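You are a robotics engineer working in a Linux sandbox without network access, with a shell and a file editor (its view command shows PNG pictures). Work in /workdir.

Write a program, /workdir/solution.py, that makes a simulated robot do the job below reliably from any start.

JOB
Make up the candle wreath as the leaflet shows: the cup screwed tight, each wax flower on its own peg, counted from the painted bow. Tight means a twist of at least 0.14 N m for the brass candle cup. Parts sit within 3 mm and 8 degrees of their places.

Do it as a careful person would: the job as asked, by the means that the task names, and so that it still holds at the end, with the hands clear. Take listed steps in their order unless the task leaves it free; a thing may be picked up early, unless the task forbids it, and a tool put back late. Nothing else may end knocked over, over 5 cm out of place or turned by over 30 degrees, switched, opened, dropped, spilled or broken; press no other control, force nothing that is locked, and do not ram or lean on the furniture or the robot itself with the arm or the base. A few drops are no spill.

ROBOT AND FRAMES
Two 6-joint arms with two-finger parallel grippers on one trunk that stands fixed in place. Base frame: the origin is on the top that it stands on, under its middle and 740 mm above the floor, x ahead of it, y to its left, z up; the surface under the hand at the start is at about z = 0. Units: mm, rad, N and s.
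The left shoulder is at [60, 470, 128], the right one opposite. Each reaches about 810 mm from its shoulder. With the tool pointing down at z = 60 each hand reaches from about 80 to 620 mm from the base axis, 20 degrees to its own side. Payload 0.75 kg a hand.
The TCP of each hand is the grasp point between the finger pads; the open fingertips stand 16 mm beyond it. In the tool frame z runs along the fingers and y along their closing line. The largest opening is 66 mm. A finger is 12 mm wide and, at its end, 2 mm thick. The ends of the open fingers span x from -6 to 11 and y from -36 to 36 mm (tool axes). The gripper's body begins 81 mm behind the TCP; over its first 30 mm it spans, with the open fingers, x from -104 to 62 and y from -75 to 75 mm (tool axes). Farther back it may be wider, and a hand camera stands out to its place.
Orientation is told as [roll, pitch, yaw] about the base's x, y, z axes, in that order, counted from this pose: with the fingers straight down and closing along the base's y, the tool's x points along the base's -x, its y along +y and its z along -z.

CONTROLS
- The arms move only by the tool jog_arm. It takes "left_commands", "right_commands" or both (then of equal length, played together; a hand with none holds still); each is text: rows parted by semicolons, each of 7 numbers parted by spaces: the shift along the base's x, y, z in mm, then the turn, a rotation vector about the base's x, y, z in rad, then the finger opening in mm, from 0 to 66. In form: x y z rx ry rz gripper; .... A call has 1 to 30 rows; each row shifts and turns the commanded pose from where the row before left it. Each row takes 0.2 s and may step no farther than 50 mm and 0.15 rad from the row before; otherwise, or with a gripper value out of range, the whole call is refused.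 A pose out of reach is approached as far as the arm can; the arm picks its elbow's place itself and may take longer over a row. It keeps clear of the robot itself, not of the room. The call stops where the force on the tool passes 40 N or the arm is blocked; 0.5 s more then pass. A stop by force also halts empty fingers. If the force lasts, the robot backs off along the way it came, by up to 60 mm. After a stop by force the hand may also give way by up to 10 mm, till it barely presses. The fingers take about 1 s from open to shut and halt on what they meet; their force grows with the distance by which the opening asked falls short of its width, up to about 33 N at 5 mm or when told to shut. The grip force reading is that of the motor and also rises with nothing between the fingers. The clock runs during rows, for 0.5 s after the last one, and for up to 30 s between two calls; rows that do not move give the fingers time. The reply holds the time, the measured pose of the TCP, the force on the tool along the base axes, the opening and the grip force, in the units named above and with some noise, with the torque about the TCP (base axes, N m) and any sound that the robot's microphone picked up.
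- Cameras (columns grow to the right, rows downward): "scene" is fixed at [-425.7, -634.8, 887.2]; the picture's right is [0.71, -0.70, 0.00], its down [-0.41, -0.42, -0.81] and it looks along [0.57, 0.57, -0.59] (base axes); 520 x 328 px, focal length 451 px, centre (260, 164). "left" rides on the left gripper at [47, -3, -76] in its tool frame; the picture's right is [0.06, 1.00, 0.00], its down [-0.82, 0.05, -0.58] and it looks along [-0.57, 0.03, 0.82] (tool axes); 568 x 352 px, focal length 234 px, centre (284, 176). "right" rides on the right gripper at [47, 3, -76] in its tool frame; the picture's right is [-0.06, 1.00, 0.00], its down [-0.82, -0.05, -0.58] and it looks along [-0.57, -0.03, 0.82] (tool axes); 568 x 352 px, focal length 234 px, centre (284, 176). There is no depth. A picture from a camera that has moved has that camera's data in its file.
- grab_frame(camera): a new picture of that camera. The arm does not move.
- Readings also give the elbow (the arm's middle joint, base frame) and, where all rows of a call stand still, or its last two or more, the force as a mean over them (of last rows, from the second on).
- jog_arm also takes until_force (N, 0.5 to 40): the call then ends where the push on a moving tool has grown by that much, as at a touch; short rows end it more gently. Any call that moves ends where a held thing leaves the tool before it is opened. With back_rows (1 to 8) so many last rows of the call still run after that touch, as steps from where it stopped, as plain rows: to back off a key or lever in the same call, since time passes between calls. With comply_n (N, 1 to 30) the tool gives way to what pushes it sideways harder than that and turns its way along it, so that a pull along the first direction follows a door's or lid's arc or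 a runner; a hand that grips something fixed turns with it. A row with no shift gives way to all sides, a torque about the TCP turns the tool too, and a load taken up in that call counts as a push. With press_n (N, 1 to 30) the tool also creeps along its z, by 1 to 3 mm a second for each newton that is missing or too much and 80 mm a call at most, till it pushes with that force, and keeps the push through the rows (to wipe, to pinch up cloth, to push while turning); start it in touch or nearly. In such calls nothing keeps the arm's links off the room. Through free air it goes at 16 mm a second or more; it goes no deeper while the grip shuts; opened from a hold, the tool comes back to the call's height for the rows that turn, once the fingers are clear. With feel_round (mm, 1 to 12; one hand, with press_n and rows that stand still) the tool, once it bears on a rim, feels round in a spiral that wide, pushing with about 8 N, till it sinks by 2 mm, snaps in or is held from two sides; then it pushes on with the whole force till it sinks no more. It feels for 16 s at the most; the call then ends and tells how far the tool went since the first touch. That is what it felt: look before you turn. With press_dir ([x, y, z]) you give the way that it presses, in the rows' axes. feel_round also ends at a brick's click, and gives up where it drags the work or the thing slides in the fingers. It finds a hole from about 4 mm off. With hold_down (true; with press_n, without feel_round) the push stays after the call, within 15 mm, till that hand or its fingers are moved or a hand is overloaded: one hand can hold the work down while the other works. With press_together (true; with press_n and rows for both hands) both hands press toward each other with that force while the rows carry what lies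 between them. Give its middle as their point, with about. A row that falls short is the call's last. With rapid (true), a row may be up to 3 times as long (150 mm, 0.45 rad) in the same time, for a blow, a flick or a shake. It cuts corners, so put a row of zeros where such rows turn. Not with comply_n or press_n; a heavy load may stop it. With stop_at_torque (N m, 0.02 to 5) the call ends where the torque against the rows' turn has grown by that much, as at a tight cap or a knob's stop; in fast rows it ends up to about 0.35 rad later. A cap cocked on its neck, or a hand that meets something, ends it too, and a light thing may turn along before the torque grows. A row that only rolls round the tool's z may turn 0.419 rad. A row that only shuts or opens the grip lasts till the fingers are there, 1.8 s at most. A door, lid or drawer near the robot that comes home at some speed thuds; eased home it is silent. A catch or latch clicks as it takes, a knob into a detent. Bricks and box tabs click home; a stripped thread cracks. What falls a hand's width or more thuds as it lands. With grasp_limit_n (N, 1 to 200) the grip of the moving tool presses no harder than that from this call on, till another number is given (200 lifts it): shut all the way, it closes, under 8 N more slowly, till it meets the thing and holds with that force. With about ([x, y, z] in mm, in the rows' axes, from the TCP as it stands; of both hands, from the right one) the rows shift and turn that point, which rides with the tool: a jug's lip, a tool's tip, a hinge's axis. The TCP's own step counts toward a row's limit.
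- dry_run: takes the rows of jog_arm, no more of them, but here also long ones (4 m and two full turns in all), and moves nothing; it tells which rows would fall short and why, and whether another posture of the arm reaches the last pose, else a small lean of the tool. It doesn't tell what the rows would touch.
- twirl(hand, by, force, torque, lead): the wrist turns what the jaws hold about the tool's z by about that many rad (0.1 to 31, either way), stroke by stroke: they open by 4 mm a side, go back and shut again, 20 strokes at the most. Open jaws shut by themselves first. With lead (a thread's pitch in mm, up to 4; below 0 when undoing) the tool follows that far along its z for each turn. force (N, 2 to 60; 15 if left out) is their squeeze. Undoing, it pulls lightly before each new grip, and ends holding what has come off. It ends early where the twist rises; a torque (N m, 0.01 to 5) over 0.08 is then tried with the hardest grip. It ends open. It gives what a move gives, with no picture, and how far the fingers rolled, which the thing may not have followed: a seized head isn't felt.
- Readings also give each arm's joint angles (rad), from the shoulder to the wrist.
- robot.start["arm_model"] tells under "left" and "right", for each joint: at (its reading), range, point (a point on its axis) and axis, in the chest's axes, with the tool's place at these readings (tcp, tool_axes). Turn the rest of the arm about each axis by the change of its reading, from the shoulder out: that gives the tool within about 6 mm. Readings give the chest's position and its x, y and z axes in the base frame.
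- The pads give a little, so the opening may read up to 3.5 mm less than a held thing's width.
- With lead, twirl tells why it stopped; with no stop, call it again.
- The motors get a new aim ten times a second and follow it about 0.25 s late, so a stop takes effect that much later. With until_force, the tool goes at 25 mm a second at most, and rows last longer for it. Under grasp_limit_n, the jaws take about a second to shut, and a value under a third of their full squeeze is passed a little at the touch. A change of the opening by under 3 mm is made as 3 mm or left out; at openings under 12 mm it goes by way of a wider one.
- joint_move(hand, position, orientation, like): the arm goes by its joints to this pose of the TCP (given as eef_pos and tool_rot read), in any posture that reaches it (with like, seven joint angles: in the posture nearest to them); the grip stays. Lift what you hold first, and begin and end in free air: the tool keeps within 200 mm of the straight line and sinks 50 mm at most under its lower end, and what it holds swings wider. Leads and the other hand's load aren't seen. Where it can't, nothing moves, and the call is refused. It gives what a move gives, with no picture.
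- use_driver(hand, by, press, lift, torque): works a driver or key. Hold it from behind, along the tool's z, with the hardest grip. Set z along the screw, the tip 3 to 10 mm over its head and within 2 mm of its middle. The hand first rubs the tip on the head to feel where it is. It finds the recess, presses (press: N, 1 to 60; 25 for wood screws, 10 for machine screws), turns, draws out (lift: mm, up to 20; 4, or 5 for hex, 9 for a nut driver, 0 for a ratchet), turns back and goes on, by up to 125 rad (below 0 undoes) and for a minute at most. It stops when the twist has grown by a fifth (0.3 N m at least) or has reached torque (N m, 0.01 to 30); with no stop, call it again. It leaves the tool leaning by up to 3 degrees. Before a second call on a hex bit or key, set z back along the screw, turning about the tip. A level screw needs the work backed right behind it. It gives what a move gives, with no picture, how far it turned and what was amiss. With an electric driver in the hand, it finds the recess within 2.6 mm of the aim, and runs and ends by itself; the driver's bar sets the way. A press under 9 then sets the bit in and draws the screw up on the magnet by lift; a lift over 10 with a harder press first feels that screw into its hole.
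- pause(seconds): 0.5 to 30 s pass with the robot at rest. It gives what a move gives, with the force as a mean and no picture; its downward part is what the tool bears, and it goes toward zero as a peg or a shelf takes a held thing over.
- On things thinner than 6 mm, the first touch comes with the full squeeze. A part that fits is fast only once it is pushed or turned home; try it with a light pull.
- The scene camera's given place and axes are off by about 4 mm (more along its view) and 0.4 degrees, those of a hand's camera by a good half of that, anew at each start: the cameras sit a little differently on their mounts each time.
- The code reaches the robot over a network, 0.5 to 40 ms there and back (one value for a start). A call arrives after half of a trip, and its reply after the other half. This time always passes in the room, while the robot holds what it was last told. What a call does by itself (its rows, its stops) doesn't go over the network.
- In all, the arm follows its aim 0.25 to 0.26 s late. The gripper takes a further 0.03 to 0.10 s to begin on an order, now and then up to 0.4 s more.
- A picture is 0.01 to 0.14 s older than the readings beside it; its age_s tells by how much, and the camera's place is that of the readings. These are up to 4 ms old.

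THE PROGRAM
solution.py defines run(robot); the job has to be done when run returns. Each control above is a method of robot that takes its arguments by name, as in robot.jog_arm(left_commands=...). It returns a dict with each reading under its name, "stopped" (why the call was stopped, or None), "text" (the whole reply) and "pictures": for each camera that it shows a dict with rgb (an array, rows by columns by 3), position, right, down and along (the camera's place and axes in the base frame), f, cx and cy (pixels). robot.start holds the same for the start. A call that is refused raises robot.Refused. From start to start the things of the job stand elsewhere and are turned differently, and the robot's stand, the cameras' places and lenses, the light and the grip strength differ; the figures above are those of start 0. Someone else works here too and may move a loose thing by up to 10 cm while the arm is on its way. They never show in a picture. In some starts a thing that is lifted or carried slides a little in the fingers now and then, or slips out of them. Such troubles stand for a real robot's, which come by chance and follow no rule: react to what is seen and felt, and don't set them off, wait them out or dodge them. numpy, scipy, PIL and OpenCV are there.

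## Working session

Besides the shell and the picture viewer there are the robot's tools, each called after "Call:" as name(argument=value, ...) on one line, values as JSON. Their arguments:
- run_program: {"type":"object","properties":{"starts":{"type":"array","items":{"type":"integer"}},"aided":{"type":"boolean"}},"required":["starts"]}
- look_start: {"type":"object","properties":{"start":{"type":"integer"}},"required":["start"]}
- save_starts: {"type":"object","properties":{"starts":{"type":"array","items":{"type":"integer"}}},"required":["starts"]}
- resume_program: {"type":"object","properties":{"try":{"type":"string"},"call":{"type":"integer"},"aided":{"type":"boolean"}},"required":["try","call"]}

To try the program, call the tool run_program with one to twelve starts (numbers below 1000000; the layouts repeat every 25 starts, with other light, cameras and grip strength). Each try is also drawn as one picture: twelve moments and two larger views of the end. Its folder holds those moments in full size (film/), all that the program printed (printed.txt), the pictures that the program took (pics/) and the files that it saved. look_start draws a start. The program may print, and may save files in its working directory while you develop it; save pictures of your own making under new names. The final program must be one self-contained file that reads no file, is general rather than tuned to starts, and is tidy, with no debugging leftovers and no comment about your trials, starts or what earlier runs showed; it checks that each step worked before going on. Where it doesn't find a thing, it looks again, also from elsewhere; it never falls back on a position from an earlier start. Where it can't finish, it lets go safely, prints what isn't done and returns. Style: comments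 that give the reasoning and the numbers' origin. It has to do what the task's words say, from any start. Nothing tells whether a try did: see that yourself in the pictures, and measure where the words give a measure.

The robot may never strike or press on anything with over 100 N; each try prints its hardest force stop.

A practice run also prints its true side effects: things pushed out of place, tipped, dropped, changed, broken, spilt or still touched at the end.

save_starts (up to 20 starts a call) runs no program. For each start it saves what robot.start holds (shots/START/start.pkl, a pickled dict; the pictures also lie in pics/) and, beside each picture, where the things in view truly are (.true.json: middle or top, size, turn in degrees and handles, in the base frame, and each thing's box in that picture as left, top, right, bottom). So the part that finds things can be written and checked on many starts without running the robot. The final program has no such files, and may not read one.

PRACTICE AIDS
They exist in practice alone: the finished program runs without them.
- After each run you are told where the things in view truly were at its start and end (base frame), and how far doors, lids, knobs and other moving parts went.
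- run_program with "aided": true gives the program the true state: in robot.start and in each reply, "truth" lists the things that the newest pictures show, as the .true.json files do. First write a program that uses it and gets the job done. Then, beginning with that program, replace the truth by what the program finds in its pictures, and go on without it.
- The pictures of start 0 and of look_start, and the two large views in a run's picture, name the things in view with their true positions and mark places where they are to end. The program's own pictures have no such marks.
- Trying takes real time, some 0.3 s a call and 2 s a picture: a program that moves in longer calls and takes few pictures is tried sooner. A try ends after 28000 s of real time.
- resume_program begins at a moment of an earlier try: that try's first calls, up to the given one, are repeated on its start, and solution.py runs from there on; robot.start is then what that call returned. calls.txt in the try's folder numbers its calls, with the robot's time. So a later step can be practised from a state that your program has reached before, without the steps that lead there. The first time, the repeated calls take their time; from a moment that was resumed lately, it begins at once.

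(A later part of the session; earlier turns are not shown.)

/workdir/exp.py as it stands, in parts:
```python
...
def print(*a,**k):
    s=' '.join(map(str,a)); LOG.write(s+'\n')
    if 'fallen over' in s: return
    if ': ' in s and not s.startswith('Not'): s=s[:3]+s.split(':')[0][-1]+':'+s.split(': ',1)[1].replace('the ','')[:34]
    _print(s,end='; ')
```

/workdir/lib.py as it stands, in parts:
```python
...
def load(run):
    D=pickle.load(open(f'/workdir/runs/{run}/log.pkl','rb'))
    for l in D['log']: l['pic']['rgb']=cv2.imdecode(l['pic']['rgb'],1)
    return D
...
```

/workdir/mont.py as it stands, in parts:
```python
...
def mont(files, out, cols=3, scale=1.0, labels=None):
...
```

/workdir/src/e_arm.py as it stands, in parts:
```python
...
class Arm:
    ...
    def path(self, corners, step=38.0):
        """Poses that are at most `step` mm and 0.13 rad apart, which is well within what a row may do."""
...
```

```bash
cd /workdir; cat src/g_job.py src/b_things.py
```

```text
# ------------------------------------------------------------------ looking

class Lookout:
    """Keeps the room's map and the arms' calibration up to date, and takes the hands about."""

    SPOTS = np.array([(x, y, 0.0) for x in range(0, 620, 40) for y in range(-400, 680, 40)])  # all that the arms reach
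    SHARED = between(SPOTS[:, 0], 100, 570) & between(SPOTS[:, 1], -170, 370)  # those between them, where the work is
    OVERLOOKED = 0.15  # the chance that a view of a spot misses what lies there

    def __init__(self, robot):
        self.robot = robot
        self.calibration = Calibration()
        self.arms = [Arm(robot, hand, self.calibration) for hand in HANDS]
        self.room = Room()

    def look(self, arm):
        return arm.view(self.robot.grab_frame(camera=arm.hand)["pictures"][arm.hand])

    def travel(self, arm, goal):
        """Only one arm is out at a time, so the two can't meet."""
        for other in self.arms:
            if other is not arm:
                self.park(other)
        if arm.parked:
            arm.anchor()
        arm.parked = False
        arm.follow(route(self.room, arm, goal))

    def park(self, arm):
        """In front of its own shoulder, over all that stands on the table."""
        if not arm.parked:
            arm.follow(route(self.room, arm, tool_pose([300, 440 * arm.side, 260], 0)))
            arm.parked = True

    def looker(self, point):
        """The arm that best looks at a point; one that is out already or empty is preferred."""
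        arm = min(self.arms, key=lambda arm: flat(point - arm.link.shoulder) + 100 * arm.parked + 150 * bool(arm.load))
        arm.opening = 0.0 if arm.load else OPEN
        return arm

    # ---- the board

    def scene_view(self, picture, moved=None, pose=None):
        """The scene camera's view past the arms, as they stand or with one moved to this pose."""
        view = View(picture, camera_pose(picture))
        for arm in self.arms:
            for limb in arm.limbs(pose if arm is moved else arm.pose):
                view.hide(limb, 0)
        return view

    def overview(self):
        """The table as the scene camera sees it with the arms parked. That camera may stand
        behind an arm; the arm then swings aside for a second picture, which fills in the first."""
        for arm in self.arms:
            self.park(arm)
        picture = self.robot.grab_frame(camera="scene")["pictures"]["scene"]
        view = self.scene_view(picture)
        hidden = self.SPOTS[self.SHARED & (view.sample(1 - view.free, self.SPOTS) > 0)]
        if len(hidden) < 20:  # spots; the board covers 21
            return view
        options = [(arm, arm.pose_at([heading, radius, 290, 0, 0]))  # over all that stands on the table
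                   for arm, heading, radius in itertools.product(self.arms, (-1.3, -0.7, 0.7, 1.3), (250, 330))]
        options = [(arm, pose) for arm, pose in options
                   if self.room.clearance(arm.points(pose, arm.shape), self.room.posts()) > 15]
        self.travel(*max(options, key=lambda option: self.scene_view(picture, *option).share(hidden)))
        second = self.robot.grab_frame(camera="scene")["pictures"]["scene"]
        both = View({**picture, "rgb": np.where(view.free[..., None], picture["rgb"], second["rgb"])}, view.pose)
        both.free = view.free | self.scene_view(second).free
        return both

    def glance(self):
        """Finds the leaflet and the board roughly, and returns the overview. A distant scene camera
        blurs the garland away; the hands' cameras then look for the board from high over the table."""
        overview, sweep, best = self.overview(), self.sweep(np.float64(self.SHARED)), -np.inf
        if self.room.leaflet is None:
            self.room.leaflet = find_leaflet([overview])
        for view in itertools.chain([overview], itertools.islice(sweep, 4)):
            place, agreement, share = find_board(view, self.room, (300, 100, 0), (300, 400, np.pi))  # all within reach
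            if agreement * share > best:
                best, self.room.board = agreement * share, level_pose(*place, BOARD_TOP)
            if best > 0.45:
                break
        return overview

    def poses_over(self, arm, point, leans, distances):
        """Safe poses that have this point in the middle of the picture, or in the strip over a load."""
        posts, ray = self.room.posts(), arm.sight(55) * 1.3 if arm.load else np.array([0, 0, 1])
        for yaw, lean, distance in itertools.product(np.linspace(-2.6, 2.6, 9), leans, distances):
            pose = tool_pose([0, 0, 0], arm.heading(point) + yaw, lean + 0.3 * bool(arm.load))
            pose = shifted(pose, point - carry(pose @ arm.mount, ray * distance))
            # Before calibration the hand may be 20 mm lower than it is read, and 30 mm aside.
            pose = shifted(pose, UP * max(0, self.room.cruise + 19 - carry(pose, arm.shape)[:, 2].min()))
            pose = arm.within_reach(pose, 575)
            if arm.strain(pose) < 0.7 and self.room.clearance(arm.points(pose, arm.shape), posts) > 30:
                yield pose

    def board_poses(self, arm, leans, distances):
        """Poses over the board, each with the view that it would give and the pegs in that."""
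        view, pegs = arm.blank(), carry(self.room.board, PEGS + PEG_MIDDLE)
        for pose in self.poses_over(arm, self.room.board[:3, 3], leans, distances):
            view.pose, view.joints = pose @ arm.mount, arm.link.joints(pose) - arm.zeros
            numbers = np.flatnonzero(view.sample(view.free, pegs) > 0.9)
            if len(numbers) > (3 if arm.load else 5):
                yield pose, view, numbers

    def calibration_poses(self, arm):
        """The five poses from which the pegs tell most about this arm, in the order of the wrist's roll."""
        options = [(pose, self.calibration.information(arm, view, numbers))
                   for pose, view, numbers in self.board_poses(arm, (-0.6, -0.3, 0, 0.3), (210, 280, 360))]
        known, chosen = np.linalg.inv(self.calibration.spread), []
        while options and len(chosen) < 5:
            pose, information = options.pop(np.argmax([np.linalg.slogdet(known + more)[1] for _, more in options]))
            known = known + information
            chosen.append(pose)
        return sorted(chosen, key=lambda pose: arm.polar(pose)[3])

    def learn(self, arm, view):
        """Improves the calibration from the pegs in this view. True if they fitted."""
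        # 48 mm allow for the uncalibrated hand; less than half a peg's pitch of yaw keeps the count right.
        place = find_board(view, self.room, self.calibration.place, (48, 48, 0.1))[0]
        learnt = self.calibration.learn(arm, view, *find_pegs(view, carry(level_pose(*place, BOARD_TOP), PEGS), 18))
        self.room.board = level_pose(*self.calibration.place, BOARD_TOP)
        return learnt

    def calibrate(self, arm, excused):
        """Takes five views of the board and returns them. All but `excused` have to agree;
        one that shows too few pegs agrees if the garland does."""
        views, odd = [], []
        for pose in self.calibration_poses(arm):
            self.travel(arm, pose)
            views.append(self.look(arm))
            if not self.learn(arm, views[-1]):
                odd.append(views[-1])
        for view in views:
            view.pose = arm.camera(view.joints, self.calibration.state)
        fits = [find_board(view, self.room, self.calibration.place, (24, 24, 0)) for view in odd]
        wrong = sum(agreement < 0.5 or flat(place - self.calibration.place) > 7 for place, agreement, _ in fits)
        if len(odd) > 1 + excused or wrong > excused:
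            raise Setback("the views of the board don't agree")
        return views

    def prepare(self):
        """Calibrates the arms and maps the table. Both arms are measured against the one board,
        so if that is moved meanwhile, all is done anew."""
        for attempt in range(6):
            with suppress(Setback):
                self.calibration.begin(np.zeros(3))  # what an earlier attempt learnt isn't trusted
                overview = self.glance()
                if attempt % 2:  # from afar, something else may have been taken for the bow
                    self.review()
                self.calibration.begin(place_of(self.room.board))
                views = [view for arm in self.arms for view in self.calibrate(arm, attempt // 2)]
                # The scene camera's slanting sight alone places the leaflet only to some 20 mm.
                self.room.leaflet = find_leaflet([overview] + views)
                self.search(views)
                for part in self.room.loose:
                    self.room.widen(part.foot, 150)  # the kit is laid out with that much room
                return
        raise Setback("the board's pegs don't show well enough")

    def review(self, swing=0.0):
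        """Finds the board anew, within 120 mm or else with the scene camera, and returns a view of it.
        Only the bow tells one peg from the next, so a view without the bow doesn't count."""
        room = self.room
        for attempt in range(8):
            middle = room.board[:3, 3]
            arm = self.looker(middle) if attempt < 4 else self.arms[attempt // 2 % 2]
            # A steep view of many pegs and the bow is best. Further attempts look from other sides, and with both arms.
            yaw = arm.polar(arm.pose)[3] + swing + min(attempt, 1)
            options = [(len(numbers) + 4 * view.share(carry(room.board, BOW)) - view.slant(middle)
                        - (0.3 + attempt + swing) * abs(wrap(arm.polar(pose)[3] - yaw)), pose)
                       for pose, view, numbers in self.board_poses(arm, (-0.45, -0.3, 0), (290,))]
            if options:
                self.travel(arm, max(options, key=lambda option: option[0])[1])
                view = self.look(arm)
                place, agreement, share = find_board(view, room, place_of(room.board), (120, 120, np.pi))
                if agreement > 0.5 and share > 0.35:
                    bow = view.sample(view.bow() * view.free, carry(level_pose(*place, BOARD_TOP), BOW)).mean() > 0.45
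                    room.board = level_pose(*place[:2], place[2] if bow else place_of(room.board)[2], BOARD_TOP)
                    if bow and share > (0.5 if arm.load else 0.9 - 0.05 * attempt):
                        return view
                    continue
            self.glance()
        raise Setback("the board isn't to be found")

    # ---- the loose parts

    def notice(self, view):
        """Brings the map of the loose parts up to date from a view. Closer views count for more."""
        room, free, seen = self.room, view.free, []
        middle = room.board[:3, 3]
        fitted = [view.shape(seat.kind.outline + room.foot(seat), 3) for seat in room.fitted]
        unhidden = free * ~np.any(fitted + [leaflet_shape(view, room)], axis=0)
        table, unclaimed = ~view.shape(carry(room.board, circle(BOARD_RADIUS - 2))), unhidden.copy()
        # What no upright shape explains may be a fallen part, unless another one is known to stand there.
        for find, kind in [(find_parts, kind) for kind in KINDS] + [(find_fallen, k) for k in KINDS if room.astray(k)]:
            view.free = unclaimed * table
            feet = [foot for foot in find(view, kind, 0.0) if room.on_table(foot)]
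            view.free = unclaimed
            if room.astray(kind) or any(part.kind is kind and part.foot[2] > 0 for part in room.loose):
                feet += [foot for foot in find(view, kind, BOARD_TOP) if flat(foot - middle) < BOARD_RADIUS - 5]
            if find is find_fallen:
                others = [part for part in room.loose if part.upright or part in seen]
                feet = [foot for foot in feet if all(flat(foot - part.foot) > part.kind.radius + 15 for part in others)]
            for foot in feet:
                refuted = any(part.kind is kind and flat(part.foot - foot) < 25 for part in room.refuted)
                if view.scale(foot) > 0.9 or not refuted:  # only a close look overrules a close look
                    seen.append(self.enter(kind, foot, view.scale(foot)))
                    view.hide(kind.outline + foot, 0)
        view.free = unhidden
        for part in room.loose:
            if part not in seen and view.plain(part.foot, 0.75) and view.share(part.kind.outline + part.foot) > 0.9:
                part.credit -= view.scale(part.foot)
        # Nothing lies under the board, and nothing floats at its height beside it.
        room.loose = [part for part in room.loose
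                      if part.credit > 0 and (part.foot[2] > 0) == (flat(part.foot - middle) < BOARD_RADIUS)]
        view.free = free

    def look_round(self, point):
        """Views of a point from four sides, as far as the arm gets round it."""
        arm, views = self.looker(point), []
        poses = list(self.poses_over(arm, point, (0.2, -0.3, 0), (220, 260)))
        if len(poses) < 4:  # close to its shoulder the arm has to look from farther out
            poses = list(self.poses_over(arm, point, (0.2, -0.3, 0, 0.45), (220, 260, 300)))
        for k in sorted({round(share * (len(poses) - 1)) for share in (0.05, 0.35, 0.65, 0.95) if poses}):
            self.travel(arm, poses[k])
            views.append(self.look(arm))
            self.notice(views[-1])
        return views

    def enter(self, kind, foot, weight):
        """Two parts can't stand within 35 mm of each other, so that is the same one."""
        part = next((part for part in self.room.loose if part.kind is kind and flat(part.foot - foot) < 35), None)
        if part is None:
            part = Part(kind, foot, 0.0, upright=kind not in self.room.handled)
            self.room.loose.append(part)
        if weight > 0.7 * part.credit or flat(part.foot - foot) > 12:  # a better view, or it has moved
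            part.foot = foot
        part.credit = min(1.2, part.credit + weight)  # so that one close view can still remove it
        self.room.widen(foot, 85)  # enough for the hand's narrow side
        return part

    def shown(self, view):
        """Which spots of the table a view shows well enough to find any part there."""
        free = view.free * ~leaflet_shape(view, self.room)
        parts = self.SPOTS[:, None] + np.r_[circle(25, 0, 4), circle(20, 50, 4)]
        return view.plain(self.SPOTS, 0.7) & (view.sample(free, parts).min(1) > 0.9)

    def table_poses(self, arm):
        """Safe poses high over the table, each with its arm and the spots that it would show."""
        view, posts, shape = arm.blank(), self.room.posts(), hand_points(OPEN)
        for heading, radius, z, yaw in itertools.product(
                np.arange(-1.5, 1.0, 0.35) * arm.side, (230, 330, 430), (250, 310), np.linspace(-2.4, 2.4, 7)):
            pose = arm.pose_at([heading, radius, z, yaw, -0.3])
            if arm.strain(pose) < 0.9 and self.room.clearance(arm.points(pose, shape), posts) > 25:
                view.pose = pose @ arm.mount
                yield arm, pose, self.shown(view)

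    def sweep(self, unseen):
        """Takes views of the table one by one, each from where it shows most of the spots' weight in `unseen`."""
        options = [option for arm in self.arms if not arm.load for option in self.table_poses(arm)]
        while options:
            arm, pose, shown = options.pop(np.argmax([unseen @ shown / (1 + arm.parked) for arm, _, shown in options]))
            arm.opening = OPEN
            self.travel(arm, pose)
            yield self.look(arm)
            unseen[shown] *= self.OVERLOOKED

    def search(self, views=(), near=None):
        """Looks over the table till no part is missing, beginning with views that are already there.
        A place where something has just happened is looked at first, and from two sides."""
        unseen = np.ones(len(self.SPOTS))
        if near is not None:
            unseen += 50 * (np.linalg.norm(self.SPOTS - near, axis=1) < 110)  # things are moved by up to 100 mm
        for view in views:
            self.notice(view)
            unseen[self.shown(view)] *= self.OVERLOOKED
        sweep = self.sweep(unseen)
        for count in range(16):
            if not any(map(self.room.missing, KINDS)) and (near is None or count > 1):
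                break
            self.notice(next(sweep))


# ------------------------------------------------------------------ the kit
# Its sizes and colours are measured from close pictures of the things themselves.

class Kind:
    """A kind of part, as a body of revolution. `profile` lists (radius, height) from the foot up,
    `grip` is the TCP's height over the foot, and `colour` is (red, yellow) as View counts them.
    Turned parts have `rims`: the circles (radius, height) that show as edges from above.
    `rests` are the tilts in degrees at which it can come to lie; from less, a flower falls upright."""

    def __init__(self, name, profile, grip, colour, rims=(), rests=(0, 75, 90, 105, 120, 135, 180)):
        self.name, self.rims, self.grip, self.colour = name, rims, grip, np.array(colour)
        self.rests = np.radians(rests)
        self.radius, self.height = np.max(profile, axis=0)
        self.outline = np.concatenate([circle(radius, z) for radius, z in profile])
        self.face = self.height * (1.0 if rims else 0.6)  # the height of what shows from above
        # 10 mm a side leave room for aiming; on the wreath the neighbours allow about half of that.
        self.opening, self.release = min(66.0, 2 * self.radius + 20), min(66.0, 2 * self.radius + 11)


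# The fingertips stand 16 mm beyond the TCP, so a grip of 20 holds a low part with 4 mm to spare under them.
ROSE = Kind("rose", [(16.3, 0), (19.4, 25), (17.6, 30), (7, 39.5)], 20.0, (0.76, -0.42))
PEONY = Kind("peony", [(16.1, 0), (19.2, 14), (18, 20), (5.5, 31.5)], 20.0, (0.02, -0.79))
SUCCULENT = Kind("succulent", [(15.4, 0), (17.5, 12), (17, 15), (4.5, 29.5)], 20.0, (-0.56, 0.13))
DAISY = Kind("daisy", [(16.7, 0), (19.5, 13), (18.9, 16), (6, 20.5)], 20.0, (0.26, 0.24))
BLOSSOM = Kind("blossom", [(13.7, 0), (17.6, 10), (17.4, 20), (6, 23.5)], 20.0, (-0.59, -0.61))
CUP = Kind("cup", [(10, 0), (23, 10), (23, 26)], 24.0, (0.10, 0.42), [(22.7, 25), (19.5, 23), (19.3, 13)], (55, 180))
RING = Kind("drip ring", [(29, 0), (29, 12)], 19.5, (-0.18, -0.32), [(28.8, 11), (19.6, 10.5), (19.4, 0)], (0,))
CANDLE = Kind("candle", [(19, 0), (19, 68)], 50.0, (-0.14, -0.17), [(19, 66), (17.3, 68.5)], (90,))
STUD = Kind("stud", [(3, 0), (3, 9)], 0.0, (0, 0), [(2.8, 8)])
RING_BORE, WICK, FLOWER_BASE = 19.5, 10.0, 9.0
FLOWERS = (ROSE, PEONY, SUCCULENT, DAISY, BLOSSOM)
KINDS = FLOWERS + (CUP, RING, CANDLE)

# The board's frame has its origin on its top at the stud, and x toward the painted bow.
BOARD_TOP, BOARD_RADIUS, PEG_HEIGHT = 20.0, 104.0, 9.0
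PEG_ANGLES = np.radians(38.0 + 35.5 * np.arange(9))
PEGS = np.c_[77.1 * np.cos(PEG_ANGLES), 77.1 * np.sin(PEG_ANGLES), np.zeros(9)]
PEG_MIDDLE = UP * 4.3  # from a chamfered peg's foot to the middle of its outline
BOW = np.array([(r * np.cos(a), r * np.sin(a), 0) for r in (76, 82, 88) for a in (-0.16, -0.08, 0, 0.08, 0.16)])

# The leaflet's frame has its origin in the middle of its front edge, and x toward its back.
LEAFLET_HALF, LEAFLET_DEPTH, LEAFLET_TOP, LEAFLET_SLANT = 210.0, 193.0, 265.0, np.radians(30.0)


class Seat:
    """Where a part's foot belongs in the board's frame. It meets its peg or bore `entry` mm higher.
    It counts as down within `slack`: a good half of the lowest step on which it could hang."""

    def __init__(self, name, kind, place, entry, slack):
        self.name, self.kind, self.place, self.entry, self.slack = name, kind, np.array(place, float), entry, slack


# The flowers as the leaflet shows them, counter-clockwise from the bow as seen from above.
PEG_SEATS = [Seat(f"{kind.name} on peg {k + 1}", kind, PEGS[k], PEG_HEIGHT, 5.0) for k, kind in enumerate(
    (ROSE, SUCCULENT, PEONY, DAISY, SUCCULENT, ROSE, BLOSSOM, SUCCULENT, PEONY))]
CUP_SEAT = Seat("cup on the stud", CUP, (0, 0, 4.0), 5.0, 3.2)  # on the thread's start, four turns from home
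RING_SEAT = Seat("drip ring on the cup", RING, (0, 0, 26.5), 0.0, 7.0)
CANDLE_SEAT = Seat("candle in the cup", CANDLE, (0, 0, 15.0), 23.5, 7.5)  # the cup's rim is 11.5 mm up
SEATS = [CUP_SEAT, *PEG_SEATS, RING_SEAT, CANDLE_SEAT]


class Part:
    """A loose part. Its credit grows with each picture that shows it, and falls with each that should.
    `upright` is False for one that may have fallen, until a look all round it has cleared that up."""

    def __init__(self, kind, foot, credit=1.0, upright=True):
        self.kind, self.foot, self.credit, self.upright = kind, np.array(foot, float), credit, upright


class Room:
    """What is known to stand on the table, and how near the arm comes to it."""

    # The robot's own pedestals as upright cylinders (x, y, radius, top), and the top of its camera pole.
    PEDESTALS = [(0, 0, 45, 60), (60, 470, 110, 45), (60, 470, 75, 200), (60, -470, 110, 45), (60, -470, 75, 200)]
    POLE = np.array([-175.0, 0.0, 575.0])
    CLUTTER = 225.0  # over the display stands on the right of the table, which are 215 mm high

    def __init__(self):
        self.board = self.leaflet = None  # their poses
        self.loose, self.fitted = [], []  # parts, and seats that have theirs
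        self.refuted = []  # parts that a close look didn't bear out
        self.barred = []  # places that seemed bare, and weren't
        self.handled = set()  # the kinds that have been lifted; no others can have fallen
        self.left, self.right = 575.0, -300.0  # the work area's y, short of the wall and the stands
        self.swing = 0.0  # the hand's preferred yaw; it changes so that an approach that failed isn't just repeated

    def foot(self, seat):
        return carry(self.board, seat.place)

    def wanted(self, kind):
        return sum(seat.kind is kind and seat not in self.fitted for seat in SEATS)

    def missing(self, kind):
        return self.wanted(kind) > sum(part.kind is kind for part in self.loose)

    def astray(self, kind):
        """True if a part of this kind may have fallen, and isn't known to be upright."""
        standing = sum(part.kind is kind and part.upright for part in self.loose)
        return kind in self.handled and self.wanted(kind) > standing

    def refute(self, part):
        self.refuted.append(part)
        self.forget(part)

    def forget(self, part):
        self.loose = [other for other in self.loose if other is not part]

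    def widen(self, foot, margin):
        """Where a part lies there is room for a hand; beyond, a wall or tall things may stand."""
        self.left, self.right = max(self.left, foot[1] + margin), min(self.right, foot[1] - margin)

    def on_table(self, foot):
        """Where a part can lie: not behind the table's edge, among the stands or on the robot."""
        return (foot[0] > -15 and min(-430, self.right) < foot[1] < max(750, self.left)
                and all(flat(foot[:2] - post[:2]) > post[2] for post in np.array(self.PEDESTALS)))

    @property
    def cruise(self):
        """The height at which fingertips and load pass 14 mm over the candle, wherever that stands."""
        return CANDLE.height + WICK + 14 + (self.foot(CANDLE_SEAT)[2] if CANDLE_SEAT in self.fitted else 0)

    def posts(self, without=None):
        """Everything round, but for one part or seat, as upright cylinders."""
        parts = [part for part in self.loose if part is not without]
        posts = list(self.PEDESTALS)
        if self.board is not None:
            parts += [Part(seat.kind, self.foot(seat)) for seat in self.fitted if seat is not without]
            posts.append((*self.board[:2, 3], BOARD_RADIUS, BOARD_TOP - 8))  # fingertips are meant to come close
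            posts += [(*self.foot(seat)[:2], 4, BOARD_TOP + PEG_HEIGHT) for seat in PEG_SEATS if seat is not without]
        posts += [(*part.foot[:2], part.kind.radius, part.foot[2] + part.kind.height) for part in parts]
        return np.array(posts)

    def clearance(self, points, posts):
        """The least distance from these points to anything."""
        x, y, z = points.T
        aside = np.hypot(x[:, None] - posts[:, 0], y[:, None] - posts[:, 1]) - posts[:, 2]
        along = np.clip(points @ self.POLE / (self.POLE @ self.POLE), 0, 1)
        distances = [np.maximum(aside, z[:, None] - posts[:, 3]),
                     np.linalg.norm(points - np.outer(along, self.POLE), axis=1) - 35,
                     self.left - y, np.maximum(y - self.right, z - self.CLUTTER)]
        if self.leaflet is not None:
            x, y, z = carry(inverse(self.leaflet), points).T
            face = z * np.sin(LEAFLET_SLANT) - x * np.cos(LEAFLET_SLANT)
            outside = np.max([face, x - LEAFLET_DEPTH, np.abs(y) - LEAFLET_HALF, z - LEAFLET_TOP], axis=0)
            distances.append(outside - 5)  # its place is known to about that
        return min(distance.min(initial=np.inf) for distance in distances)
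```

View /workdir/runs/054_start781/film.png

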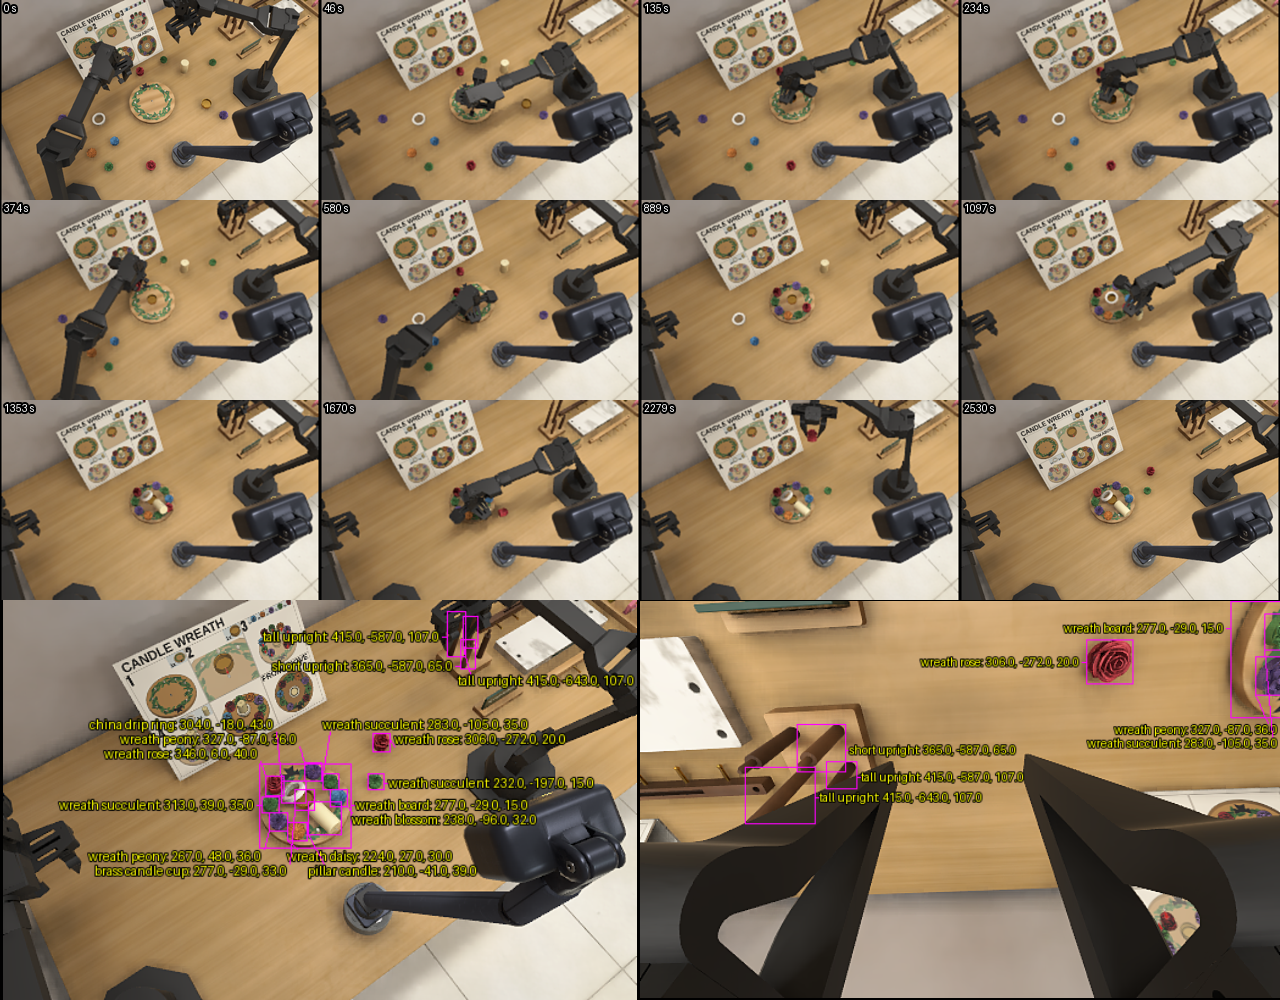

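```bash
cd /workdir; cat mont.py; cat t_g.py | head -30; ls runs/054_start781/pics | grep png | wc -l; awk '{print substr($0,1,150)}' runs/054_start781/calls.txt | head -5; grep -n grab_frame runs/054_start781/calls.txt | awk '{print substr($0,1,80)}' | sed -n 95,135p
```

```text
import cv2, numpy as np, sys
def mont(files, out, cols=3, scale=1.0, labels=None):
    ims=[]
    for i,f in enumerate(files):
        im=cv2.imread(f) if isinstance(f,str) else f.copy()
        if scale!=1: im=cv2.resize(im,None,fx=scale,fy=scale,interpolation=cv2.INTER_CUBIC)
        if labels: cv2.putText(im,str(labels[i]),(4,14),0,0.5,(0,0,255),1)
        ims.append(im)
    h=max(i.shape[0] for i in ims); w=max(i.shape[1] for i in ims)
    rows=(len(ims)+cols-1)//cols
    M=np.zeros((rows*h,cols*w,3),np.uint8)
    for k,im in enumerate(ims):
        M[k//cols*h:k//cols*h+im.shape[0],k%cols*w:k%cols*w+im.shape[1]]=im
    cv2.imwrite(out,M)
from lib import *
import json
def pic(f):
    j=json.load(open(f[:-4]+'.json')); j={k:(np.array(v) if isinstance(v,list) else v) for k,v in j.items()}; j['rgb']=cv2.imread(f)[...,::-1].copy(); return j
if __name__=='__main__':
  for f in ('000','004','022'):
    p=pic(f'runs/046_start623/pics/{f}_scene.png'); v=View(p,camera_pose(p)); room=Room()
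    room.leaflet=find_leaflet([v],(500,100,0),(160,320,0.2)); r=find_board(v,room,(300,100,0),(300,400,np.pi))
    print(f,place_of(room.leaflet),r[0]*[1,1,57.3],r[1:])
  seen={}
  for f in sorted(glob.glob('runs/*/pics/000_scene.json'))+sorted(glob.glob('shots/*/pics/000_scene.json')):
    n=int(f.split('/')[1].split('start')[-1]); j=json.load(open(f)); seen[n]=(np.array(j['position']),j['f'])
  for k in range(25):
    print(k,' '.join(f"{n}:({p[0]:.0f},{p[1]:.0f},{p[2]:.0f})" for n,(p,f) in sorted(seen.items()) if n%25==k))
288
1 3.4 s jog_arm
2 5.9 s jog_arm
3 5.9 s grab_frame
4 12.6 s joint_move
5 18.3 s jog_arm
698:698 1031.8 s grab_frame
700:700 1038.3 s grab_frame
702:702 1043.1 s grab_frame
704:704 1048.1 s grab_frame
715:715 1065.7 s grab_frame
717:717 1071.6 s grab_frame
728:728 1090.5 s grab_frame
730:730 1097.2 s grab_frame
740:740 1114.6 s grab_frame
742:742 1119.4 s grab_frame
753:753 1136.7 s grab_frame
755:755 1142.3 s grab_frame
768:768 1163.0 s grab_frame
770:770 1169.1 s grab_frame
780:780 1186.1 s grab_frame
782:782 1192.8 s grab_frame
792:792 1208.4 s grab_frame
794:794 1212.3 s grab_frame
796:796 1214.0 s grab_frame
798:798 1217.7 s grab_frame
800:800 1219.4 s grab_frame
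803:803 1228.0 s grab_frame
805:805 1233.5 s grab_frame
807:807 1239.5 s grab_frame
811:811 1247.4 s grab_frame
813:813 1253.7 s grab_frame
816:816 1262.0 s grab_frame
818:818 1266.2 s grab_frame
820:820 1269.7 s grab_frame
822:822 1273.8 s grab_frame
825:825 1284.7 s grab_frame
828:828 1293.3 s grab_frame
830:830 1295.1 s grab_frame
832:832 1302.1 s grab_frame
834:834 1306.2 s grab_frame
836:836 1309.7 s grab_frame
838:838 1313.8 s grab_frame
842:842 1326.3 s grab_frame
844:844 1329.0 s grab_frame
846:846 1335.1 s grab_frame
848:848 1340.3 s grab_frame
```

```bash
cd /workdir; sed -n 680,795p runs/054_start781/calls.txt | awk '{printf "%s:%s:%s ", $1,$2,substr($4,1,4)}'; echo; python3 - <<'E'
import glob,json
from mont import mont
import numpy as np
fs=sorted(glob.glob('runs/054_start781/pics/*.png'))
calls=[l.split() for l in open('runs/054_start781/calls.txt')]
g=[c for c in calls if c[3]=='grab_frame']
print(len(g),len(fs),fs[:6])
fs=fs[3:]
sel=[(c[0],f) for c,f in zip(g,fs) if 680<=int(c[0])<=795]
for c,f in sel:
    j=json.load(open(f[:-4]+'.json')); print(c,f[-14:],np.round(j['position']),np.round(j['along'],2))
mont([f for c,f in sel][:16],'m.png',4,0.62,[c for c,f in sel])
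E
```

```text
680:1012.5:jog_ 681:1013.9:jog_ 682:1015.2:jog_ 683:1016.6:jog_ 684:1017.9:jog_ 685:1019.2:jog_ 686:1020.6:jog_ 687:1021.9:jog_ 688:1023.2:jog_ 689:1024.6:jog_ 690:1025.9:jog_ 691:1027.1:jog_ 692:1027.8:jog_ 693:1028.5:jog_ 694:1029.3:jog_ 695:1030.0:jog_ 696:1030.0:grab 697:1031.8:jog_ 698:1031.8:grab 699:1038.3:jog_ 700:1038.3:grab 701:1043.1:jog_ 702:1043.1:grab 703:1048.1:jog_ 704:1048.1:grab 705:1049.5:jog_ 706:1050.8:jog_ 707:1052.2:jog_ 708:1053.5:jog_ 709:1054.8:jog_ 710:1056.2:jog_ 711:1057.5:jog_ 712:1058.8:jog_ 713:1060.6:jog_ 714:1065.7:jog_ 715:1065.7:grab 716:1071.6:jog_ 717:1071.6:grab 718:1073.0:jog_ 719:1074.3:jog_ 720:1075.7:jog_ 721:1077.0:jog_ 722:1078.3:jog_ 723:1079.7:jog_ 724:1081.0:jog_ 725:1082.3:jog_ 726:1084.1:jog_ 727:1090.5:jog_ 728:1090.5:grab 729:1097.2:jog_ 730:1097.2:grab 731:1098.7:jog_ 732:1100.0:jog_ 733:1101.3:jog_ 734:1102.7:jog_ 735:1104.0:jog_ 736:1105.3:jog_ 737:1107.1:jog_ 738:1113.7:jog_ 739:1114.6:jog_ 740:1114.6:grab 741:1119.4:jog_ 742:1119.4:grab 743:1120.8:jog_ 744:1122.2:jog_ 745:1123.5:jog_ 746:1124.8:jog_ 747:1126.2:jog_ 748:1127.5:jog_ 749:1128.8:jog_ 750:1130.2:jog_ 751:1131.9:jog_ 752:1136.7:jog_ 753:1136.7:grab 754:1142.2:jog_ 755:1142.3:grab 756:1143.7:jog_ 757:1145.0:jog_ 758:1146.3:jog_ 759:1147.7:jog_ 760:1149.0:jog_ 761:1150.4:jog_ 762:1151.7:jog_ 763:1153.0:jog_ 764:1154.4:jog_ 765:1155.7:jog_ 766:1157.5:jog_ 767:1163.0:jog_ 768:1163.0:grab 769:1169.1:jog_ 770:1169.1:grab 771:1170.5:jog_ 772:1171.8:jog_ 773:1173.2:jog_ 774:1174.5:jog_ 775:1175.9:jog_ 776:1177.2:jog_ 777:1178.5:jog_ 778:1180.3:jog_ 779:1186.0:jog_ 780:1186.1:grab 781:1192.7:jog_ 782:1192.8:grab 783:1194.1:jog_ 784:1195.5:jog_ 785:1196.8:jog_ 786:1198.2:jog_ 787:1199.5:jog_ 788:1201.2:jog_ 789:1205.9:jog_ 790:1206.8:jog_ 791:1208.4:jog_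 792:1208.4:grab 793:1212.2:jog_ 794:1212.3:grab 795:1213.9:jog_ 
285 288 ['runs/054_start781/pics/000_left.png', 'runs/054_start781/pics/000_right.png', 'runs/054_start781/pics/000_scene.png', 'runs/054_start781/pics/004_scene.png', 'runs/054_start781/pics/009_left.png', 'runs/054_start781/pics/011_left.png']
696 1339_right.png [ 365. -197.  403.] [-0.58  0.57 -0.58]
698 1341_right.png [ 251. -153.  195.] [ 0.18  0.3  -0.94]
700 /1364_left.png [162.  23. 255.] [-0.25  0.24 -0.94]
702 /1366_left.png [273. 156. 189.] [-0.68 -0.31 -0.66]
704 /1368_left.png [ 86. 157. 266.] [ 0.03 -0.31 -0.95]
715 /1370_left.png [ 39.  33. 262.] [ 0.22  0.17 -0.96]
717 1374_right.png [113.  77. 190.] [ 0.27 -0.06 -0.96]
728 1376_right.png [124.  76. 167.] [ 0.27 -0.05 -0.96]
730 1386_right.png [ 77.  88. 114.] [ 0.28 -0.06 -0.96]
740 1388_right.png [ 78.  88. 114.] [ 0.28 -0.06 -0.96]
742 1390_right.png [195. -13. 180.] [-0.06  0.34 -0.94]
753 1392_right.png [ 307. -198.  413.] [-0.13  0.81 -0.57]
755 1394_right.png [ 364. -203.  410.] [-0.57  0.58 -0.58]
768 1396_right.png [193. -19. 190.] [-0.06  0.36 -0.93]
770 1408_right.png [195. -12. 178.] [-0.03  0.35 -0.94]
780 1410_right.png [ 190. -183.  402.] [ 0.35  0.73 -0.59]
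782 1412_right.png [ 364. -201.  408.] [-0.57  0.58 -0.58]
792 1414_right.png [ 308. -204.  405.] [-0.14  0.81 -0.57]
794 1417_right.png [ 363. -202.  409.] [-0.57  0.58 -0.58]
```

View /workdir/m.png

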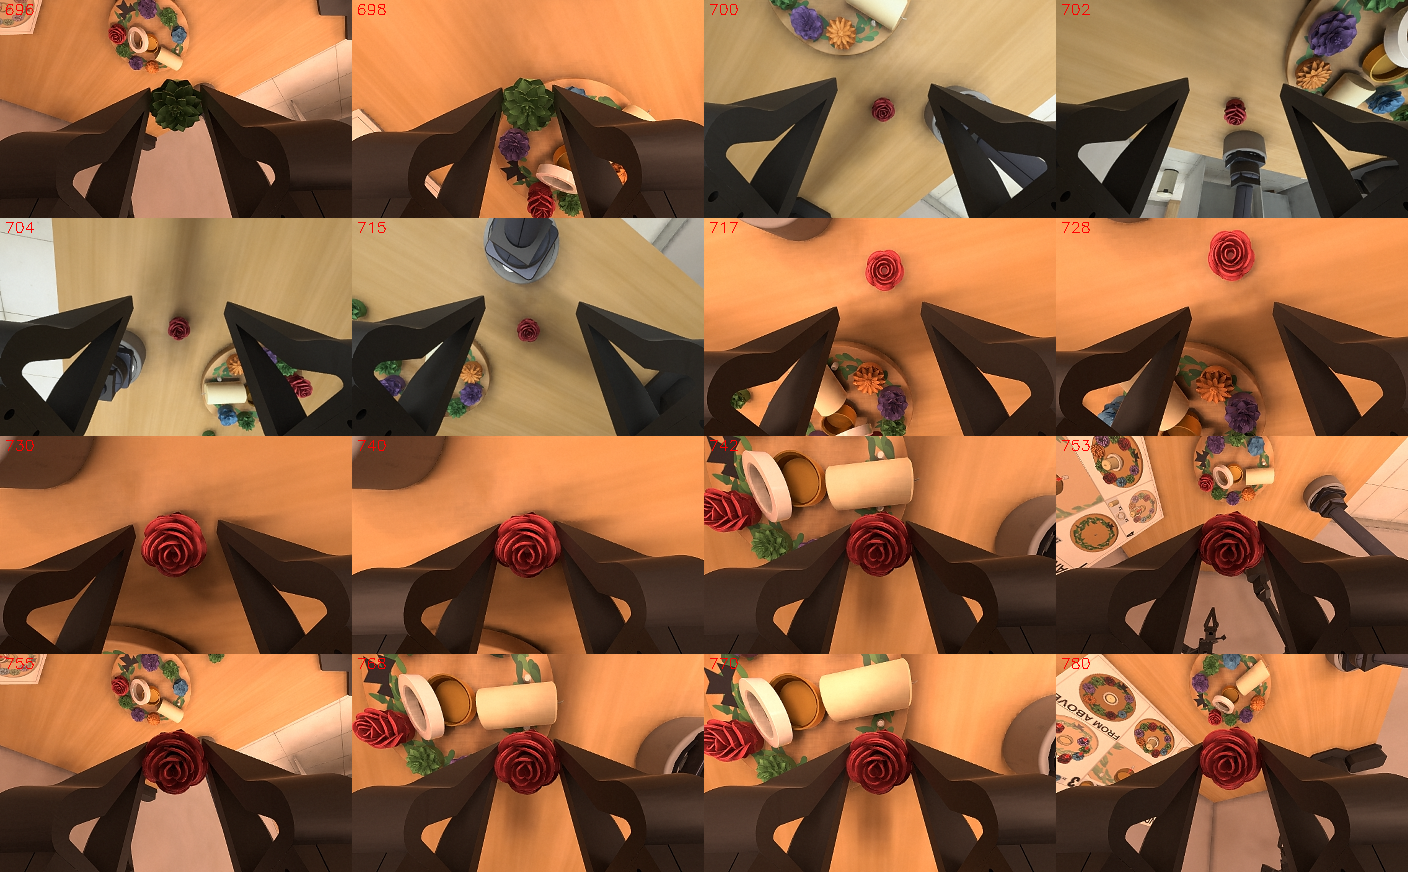

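```bash
cd /workdir; cat > show.py <<'E'
import glob,json,sys,os
from mont import mont
import numpy as np
def frames(run):
    fs=sorted(glob.glob(f'runs/{run}/pics/*.png'),key=lambda f:int(os.path.basename(f).split('_')[0]))[3:]
    calls=[l.split() for l in open(f'runs/{run}/calls.txt')]
    g=[c for c in calls if c[3]=='grab_frame']
    return [(int(c[0]),f) for c,f in zip(g,fs)]
if __name__=='__main__':
    run,a,b=sys.argv[1],int(sys.argv[2]),int(sys.argv[3])
    sel=[(c,f) for c,f in frames(run) if a<=c<=b][:16]
    for c,f in sel:
        j=json.load(open(f[:-4]+'.json')); print(c,f[-14:],np.round(j['position']),np.round(j['along'],2))
    mont([f for c,f in sel],'m.png',4 if len(sel)>6 else 3,0.62 if len(sel)>6 else 0.85,[c for c,f in sel])
E
python3 show.py 054_start781 660 745
```

```text
670 s/723_left.png [328. -47. 296.] [-0.19  0.08 -0.98]
675 /728_right.png [ 308. -268.  180.] [ 0.48  0.37 -0.8 ]
677 /730_right.png [ 319. -261.  188.] [ 0.48  0.37 -0.79]
696 /749_right.png [ 291. -279.  127.] [ 0.49  0.37 -0.79]
698 /751_right.png [ 291. -279.  127.] [ 0.49  0.37 -0.79]
700 /754_right.png [267. -41. 219.] [ 0.27  0.55 -0.79]
702 /756_right.png [ 368. -198.  405.] [-0.57  0.57 -0.58]
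704 /758_right.png [ 368. -228.  216.] [ 0.48  0.37 -0.8 ]
715 /769_right.png [ 367. -198.  404.] [-0.57  0.57 -0.59]
717 /771_right.png [ 451. -357.  216.] [ 0.08  0.62 -0.78]
728 /782_right.png [ 368. -198.  407.] [-0.57  0.56 -0.6 ]
730 /785_right.png [ 87. -75. 218.] [ 0.54  0.16 -0.83]
740 /795_right.png [ 366. -197.  405.] [-0.57  0.58 -0.58]
742 /797_right.png [ 290. -204.  219.] [ 0.41  0.46 -0.79]
```

View /workdir/m.png

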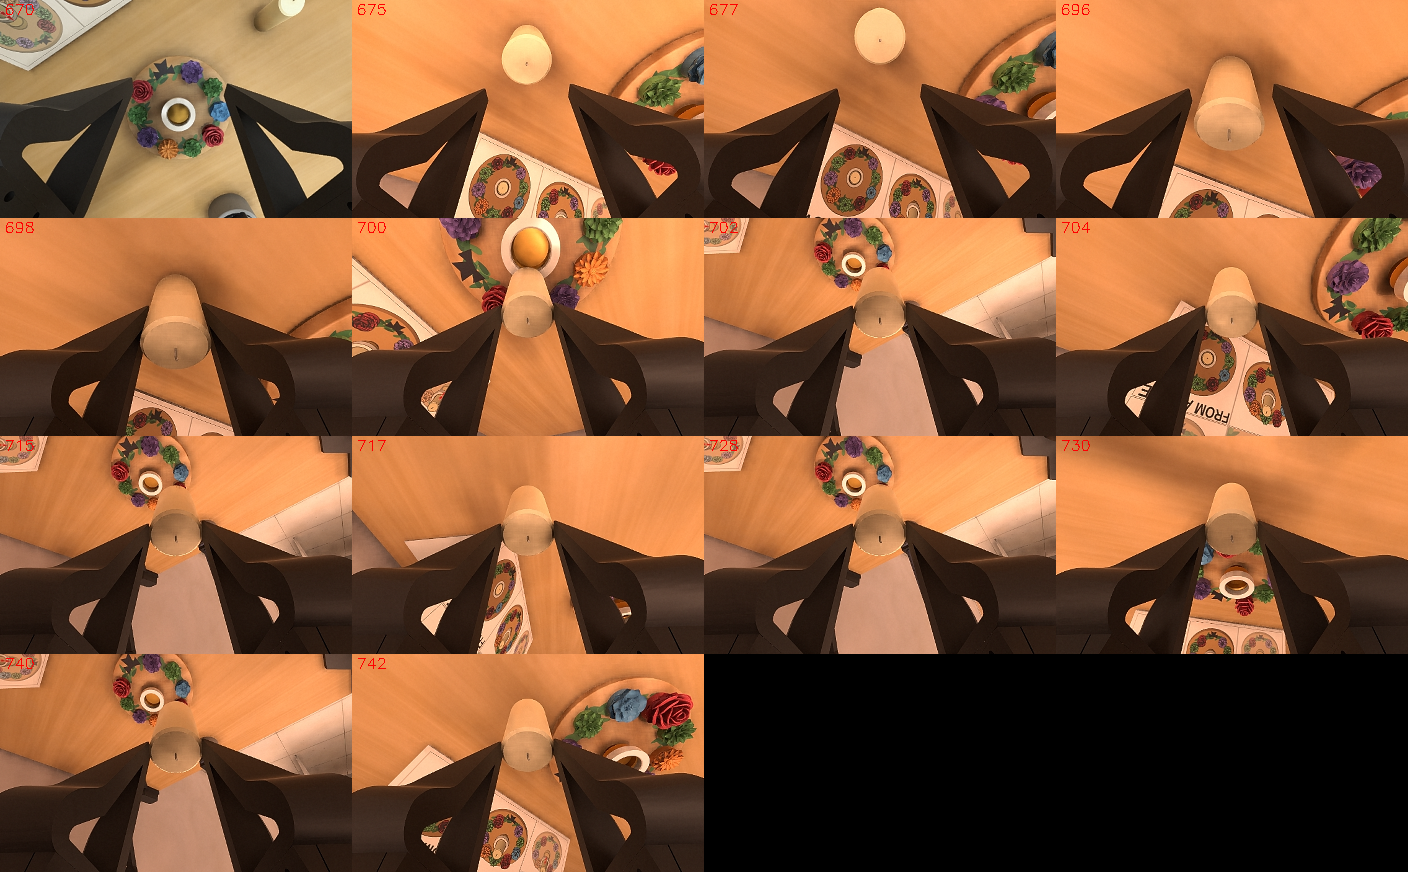

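```bash
cd /workdir; cat runs/054_start738/printed.txt | cut -c1-150; echo; cat runs/054_start788/printed.txt | cut -c1-150; python3 - <<'E'
from show import *
for run in ('054_start738','054_start788'):
    print(run,[(c,os.path.basename(f)[-8:-4]) for c,f in frames(run) if c>600][:40])
E
```

```text
candle in the cup: the candle has slid in the fingers
candle in the cup: not on its seat: drip ring on the cup
drip ring on the cup: the drip ring isn't where it was
drip ring on the cup: stopped in row 12 (left hand): the arm was blocked (hand on something outside); the commanded pose is now the measured one
drip ring on the cup: stopped in row 9 (left hand): the arm was blocked; the commanded pose is now the measured one
drip ring on the cup: stopped in row 27 (left hand): the force on the tool passed its limit at 40 N (the readings are from after the stop); the comman
drip ring on the cup: the drip ring isn't where it was
drip ring on the cup: stopped in row 18 (left hand): the force on the tool passed its limit at 40 N (the readings are from after the stop); the comman
drip ring on the cup: the left hand didn't get where it was sent
drip ring on the cup: the left hand didn't get where it was sent
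drip ring on the cup: stopped in row 18 (left hand): the force on the tool passed its limit at 41 N (the readings are from after the stop); the comman
drip ring on the cup: stopped in row 18 (left hand): the force on the tool passed its limit at 40 N (the readings are from after the stop); the comman
drip ring on the cup: stopped in row 18 (left hand): the force on the tool passed its limit at 41 N (the readings are from after the stop); the comman
drip ring on the cup: stopped in row 18 (left hand): the force on the tool passed its limit at 41 N (the readings are from after the stop); the comman
Not done: drip ring on the cup; candle in the cup

cup on the stud: the cup isn't where it was
candle in the cup: the candle has slid in the fingers
candle in the cup: the bare place has been taken
candle in the cup: stopped in row 29 (right hand): the held thing left the tool; the commanded pose is now the measured one
candle in the cup: the candle has fallen over
The wreath is made up.
054_start738 [(617, 'left'), (619, 'left'), (622, 'left'), (637, 'left'), (641, 'ight'), (643, 'ight'), (664, 'ight'), (666, 'ight'), (669, 'ight'), (724, 'ight'), (729, 'left'), (731, 'left'), (733, 'left'), (738, 'ight'), (758, 'ight'), (761, 'ight'), (763, 'ight'), (767, 'left'), (769, 'left'), (771, 'left'), (773, 'left'), (776, 'left'), (778, 'left'), (780, 'left'), (782, 'left'), (784, 'left'), (786, 'left'), (788, 'left'), (790, 'left'), (793, 'left'), (795, 'left'), (797, 'left'), (800, 'left'), (803, 'left'), (805, 'left'), (807, 'left'), (809, 'left'), (811, 'left'), (813, 'left'), (816, 'left')]
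054_start788 [(603, 'left'), (605, 'left'), (607, 'left'), (630, 'left'), (632, 'left'), (634, 'left'), (652, 'left'), (654, 'left'), (656, 'left'), (684, 'left'), (686, 'left'), (689, 'left'), (704, 'left'), (708, 'ight'), (710, 'ight'), (731, 'ight'), (733, 'ight'), (736, 'ight'), (741, 'left'), (746, 'ight'), (757, 'ight'), (759, 'ight'), (761, 'ight'), (763, 'ight'), (765, 'ight'), (767, 'ight'), (769, 'ight'), (788, 'ight'), (803, 'ight'), (805, 'ight'), (807, 'ight'), (809, 'ight'), (814, 'left'), (816, 'left'), (831, 'left'), (833, 'left'), (835, 'left'), (849, 'left')]
```

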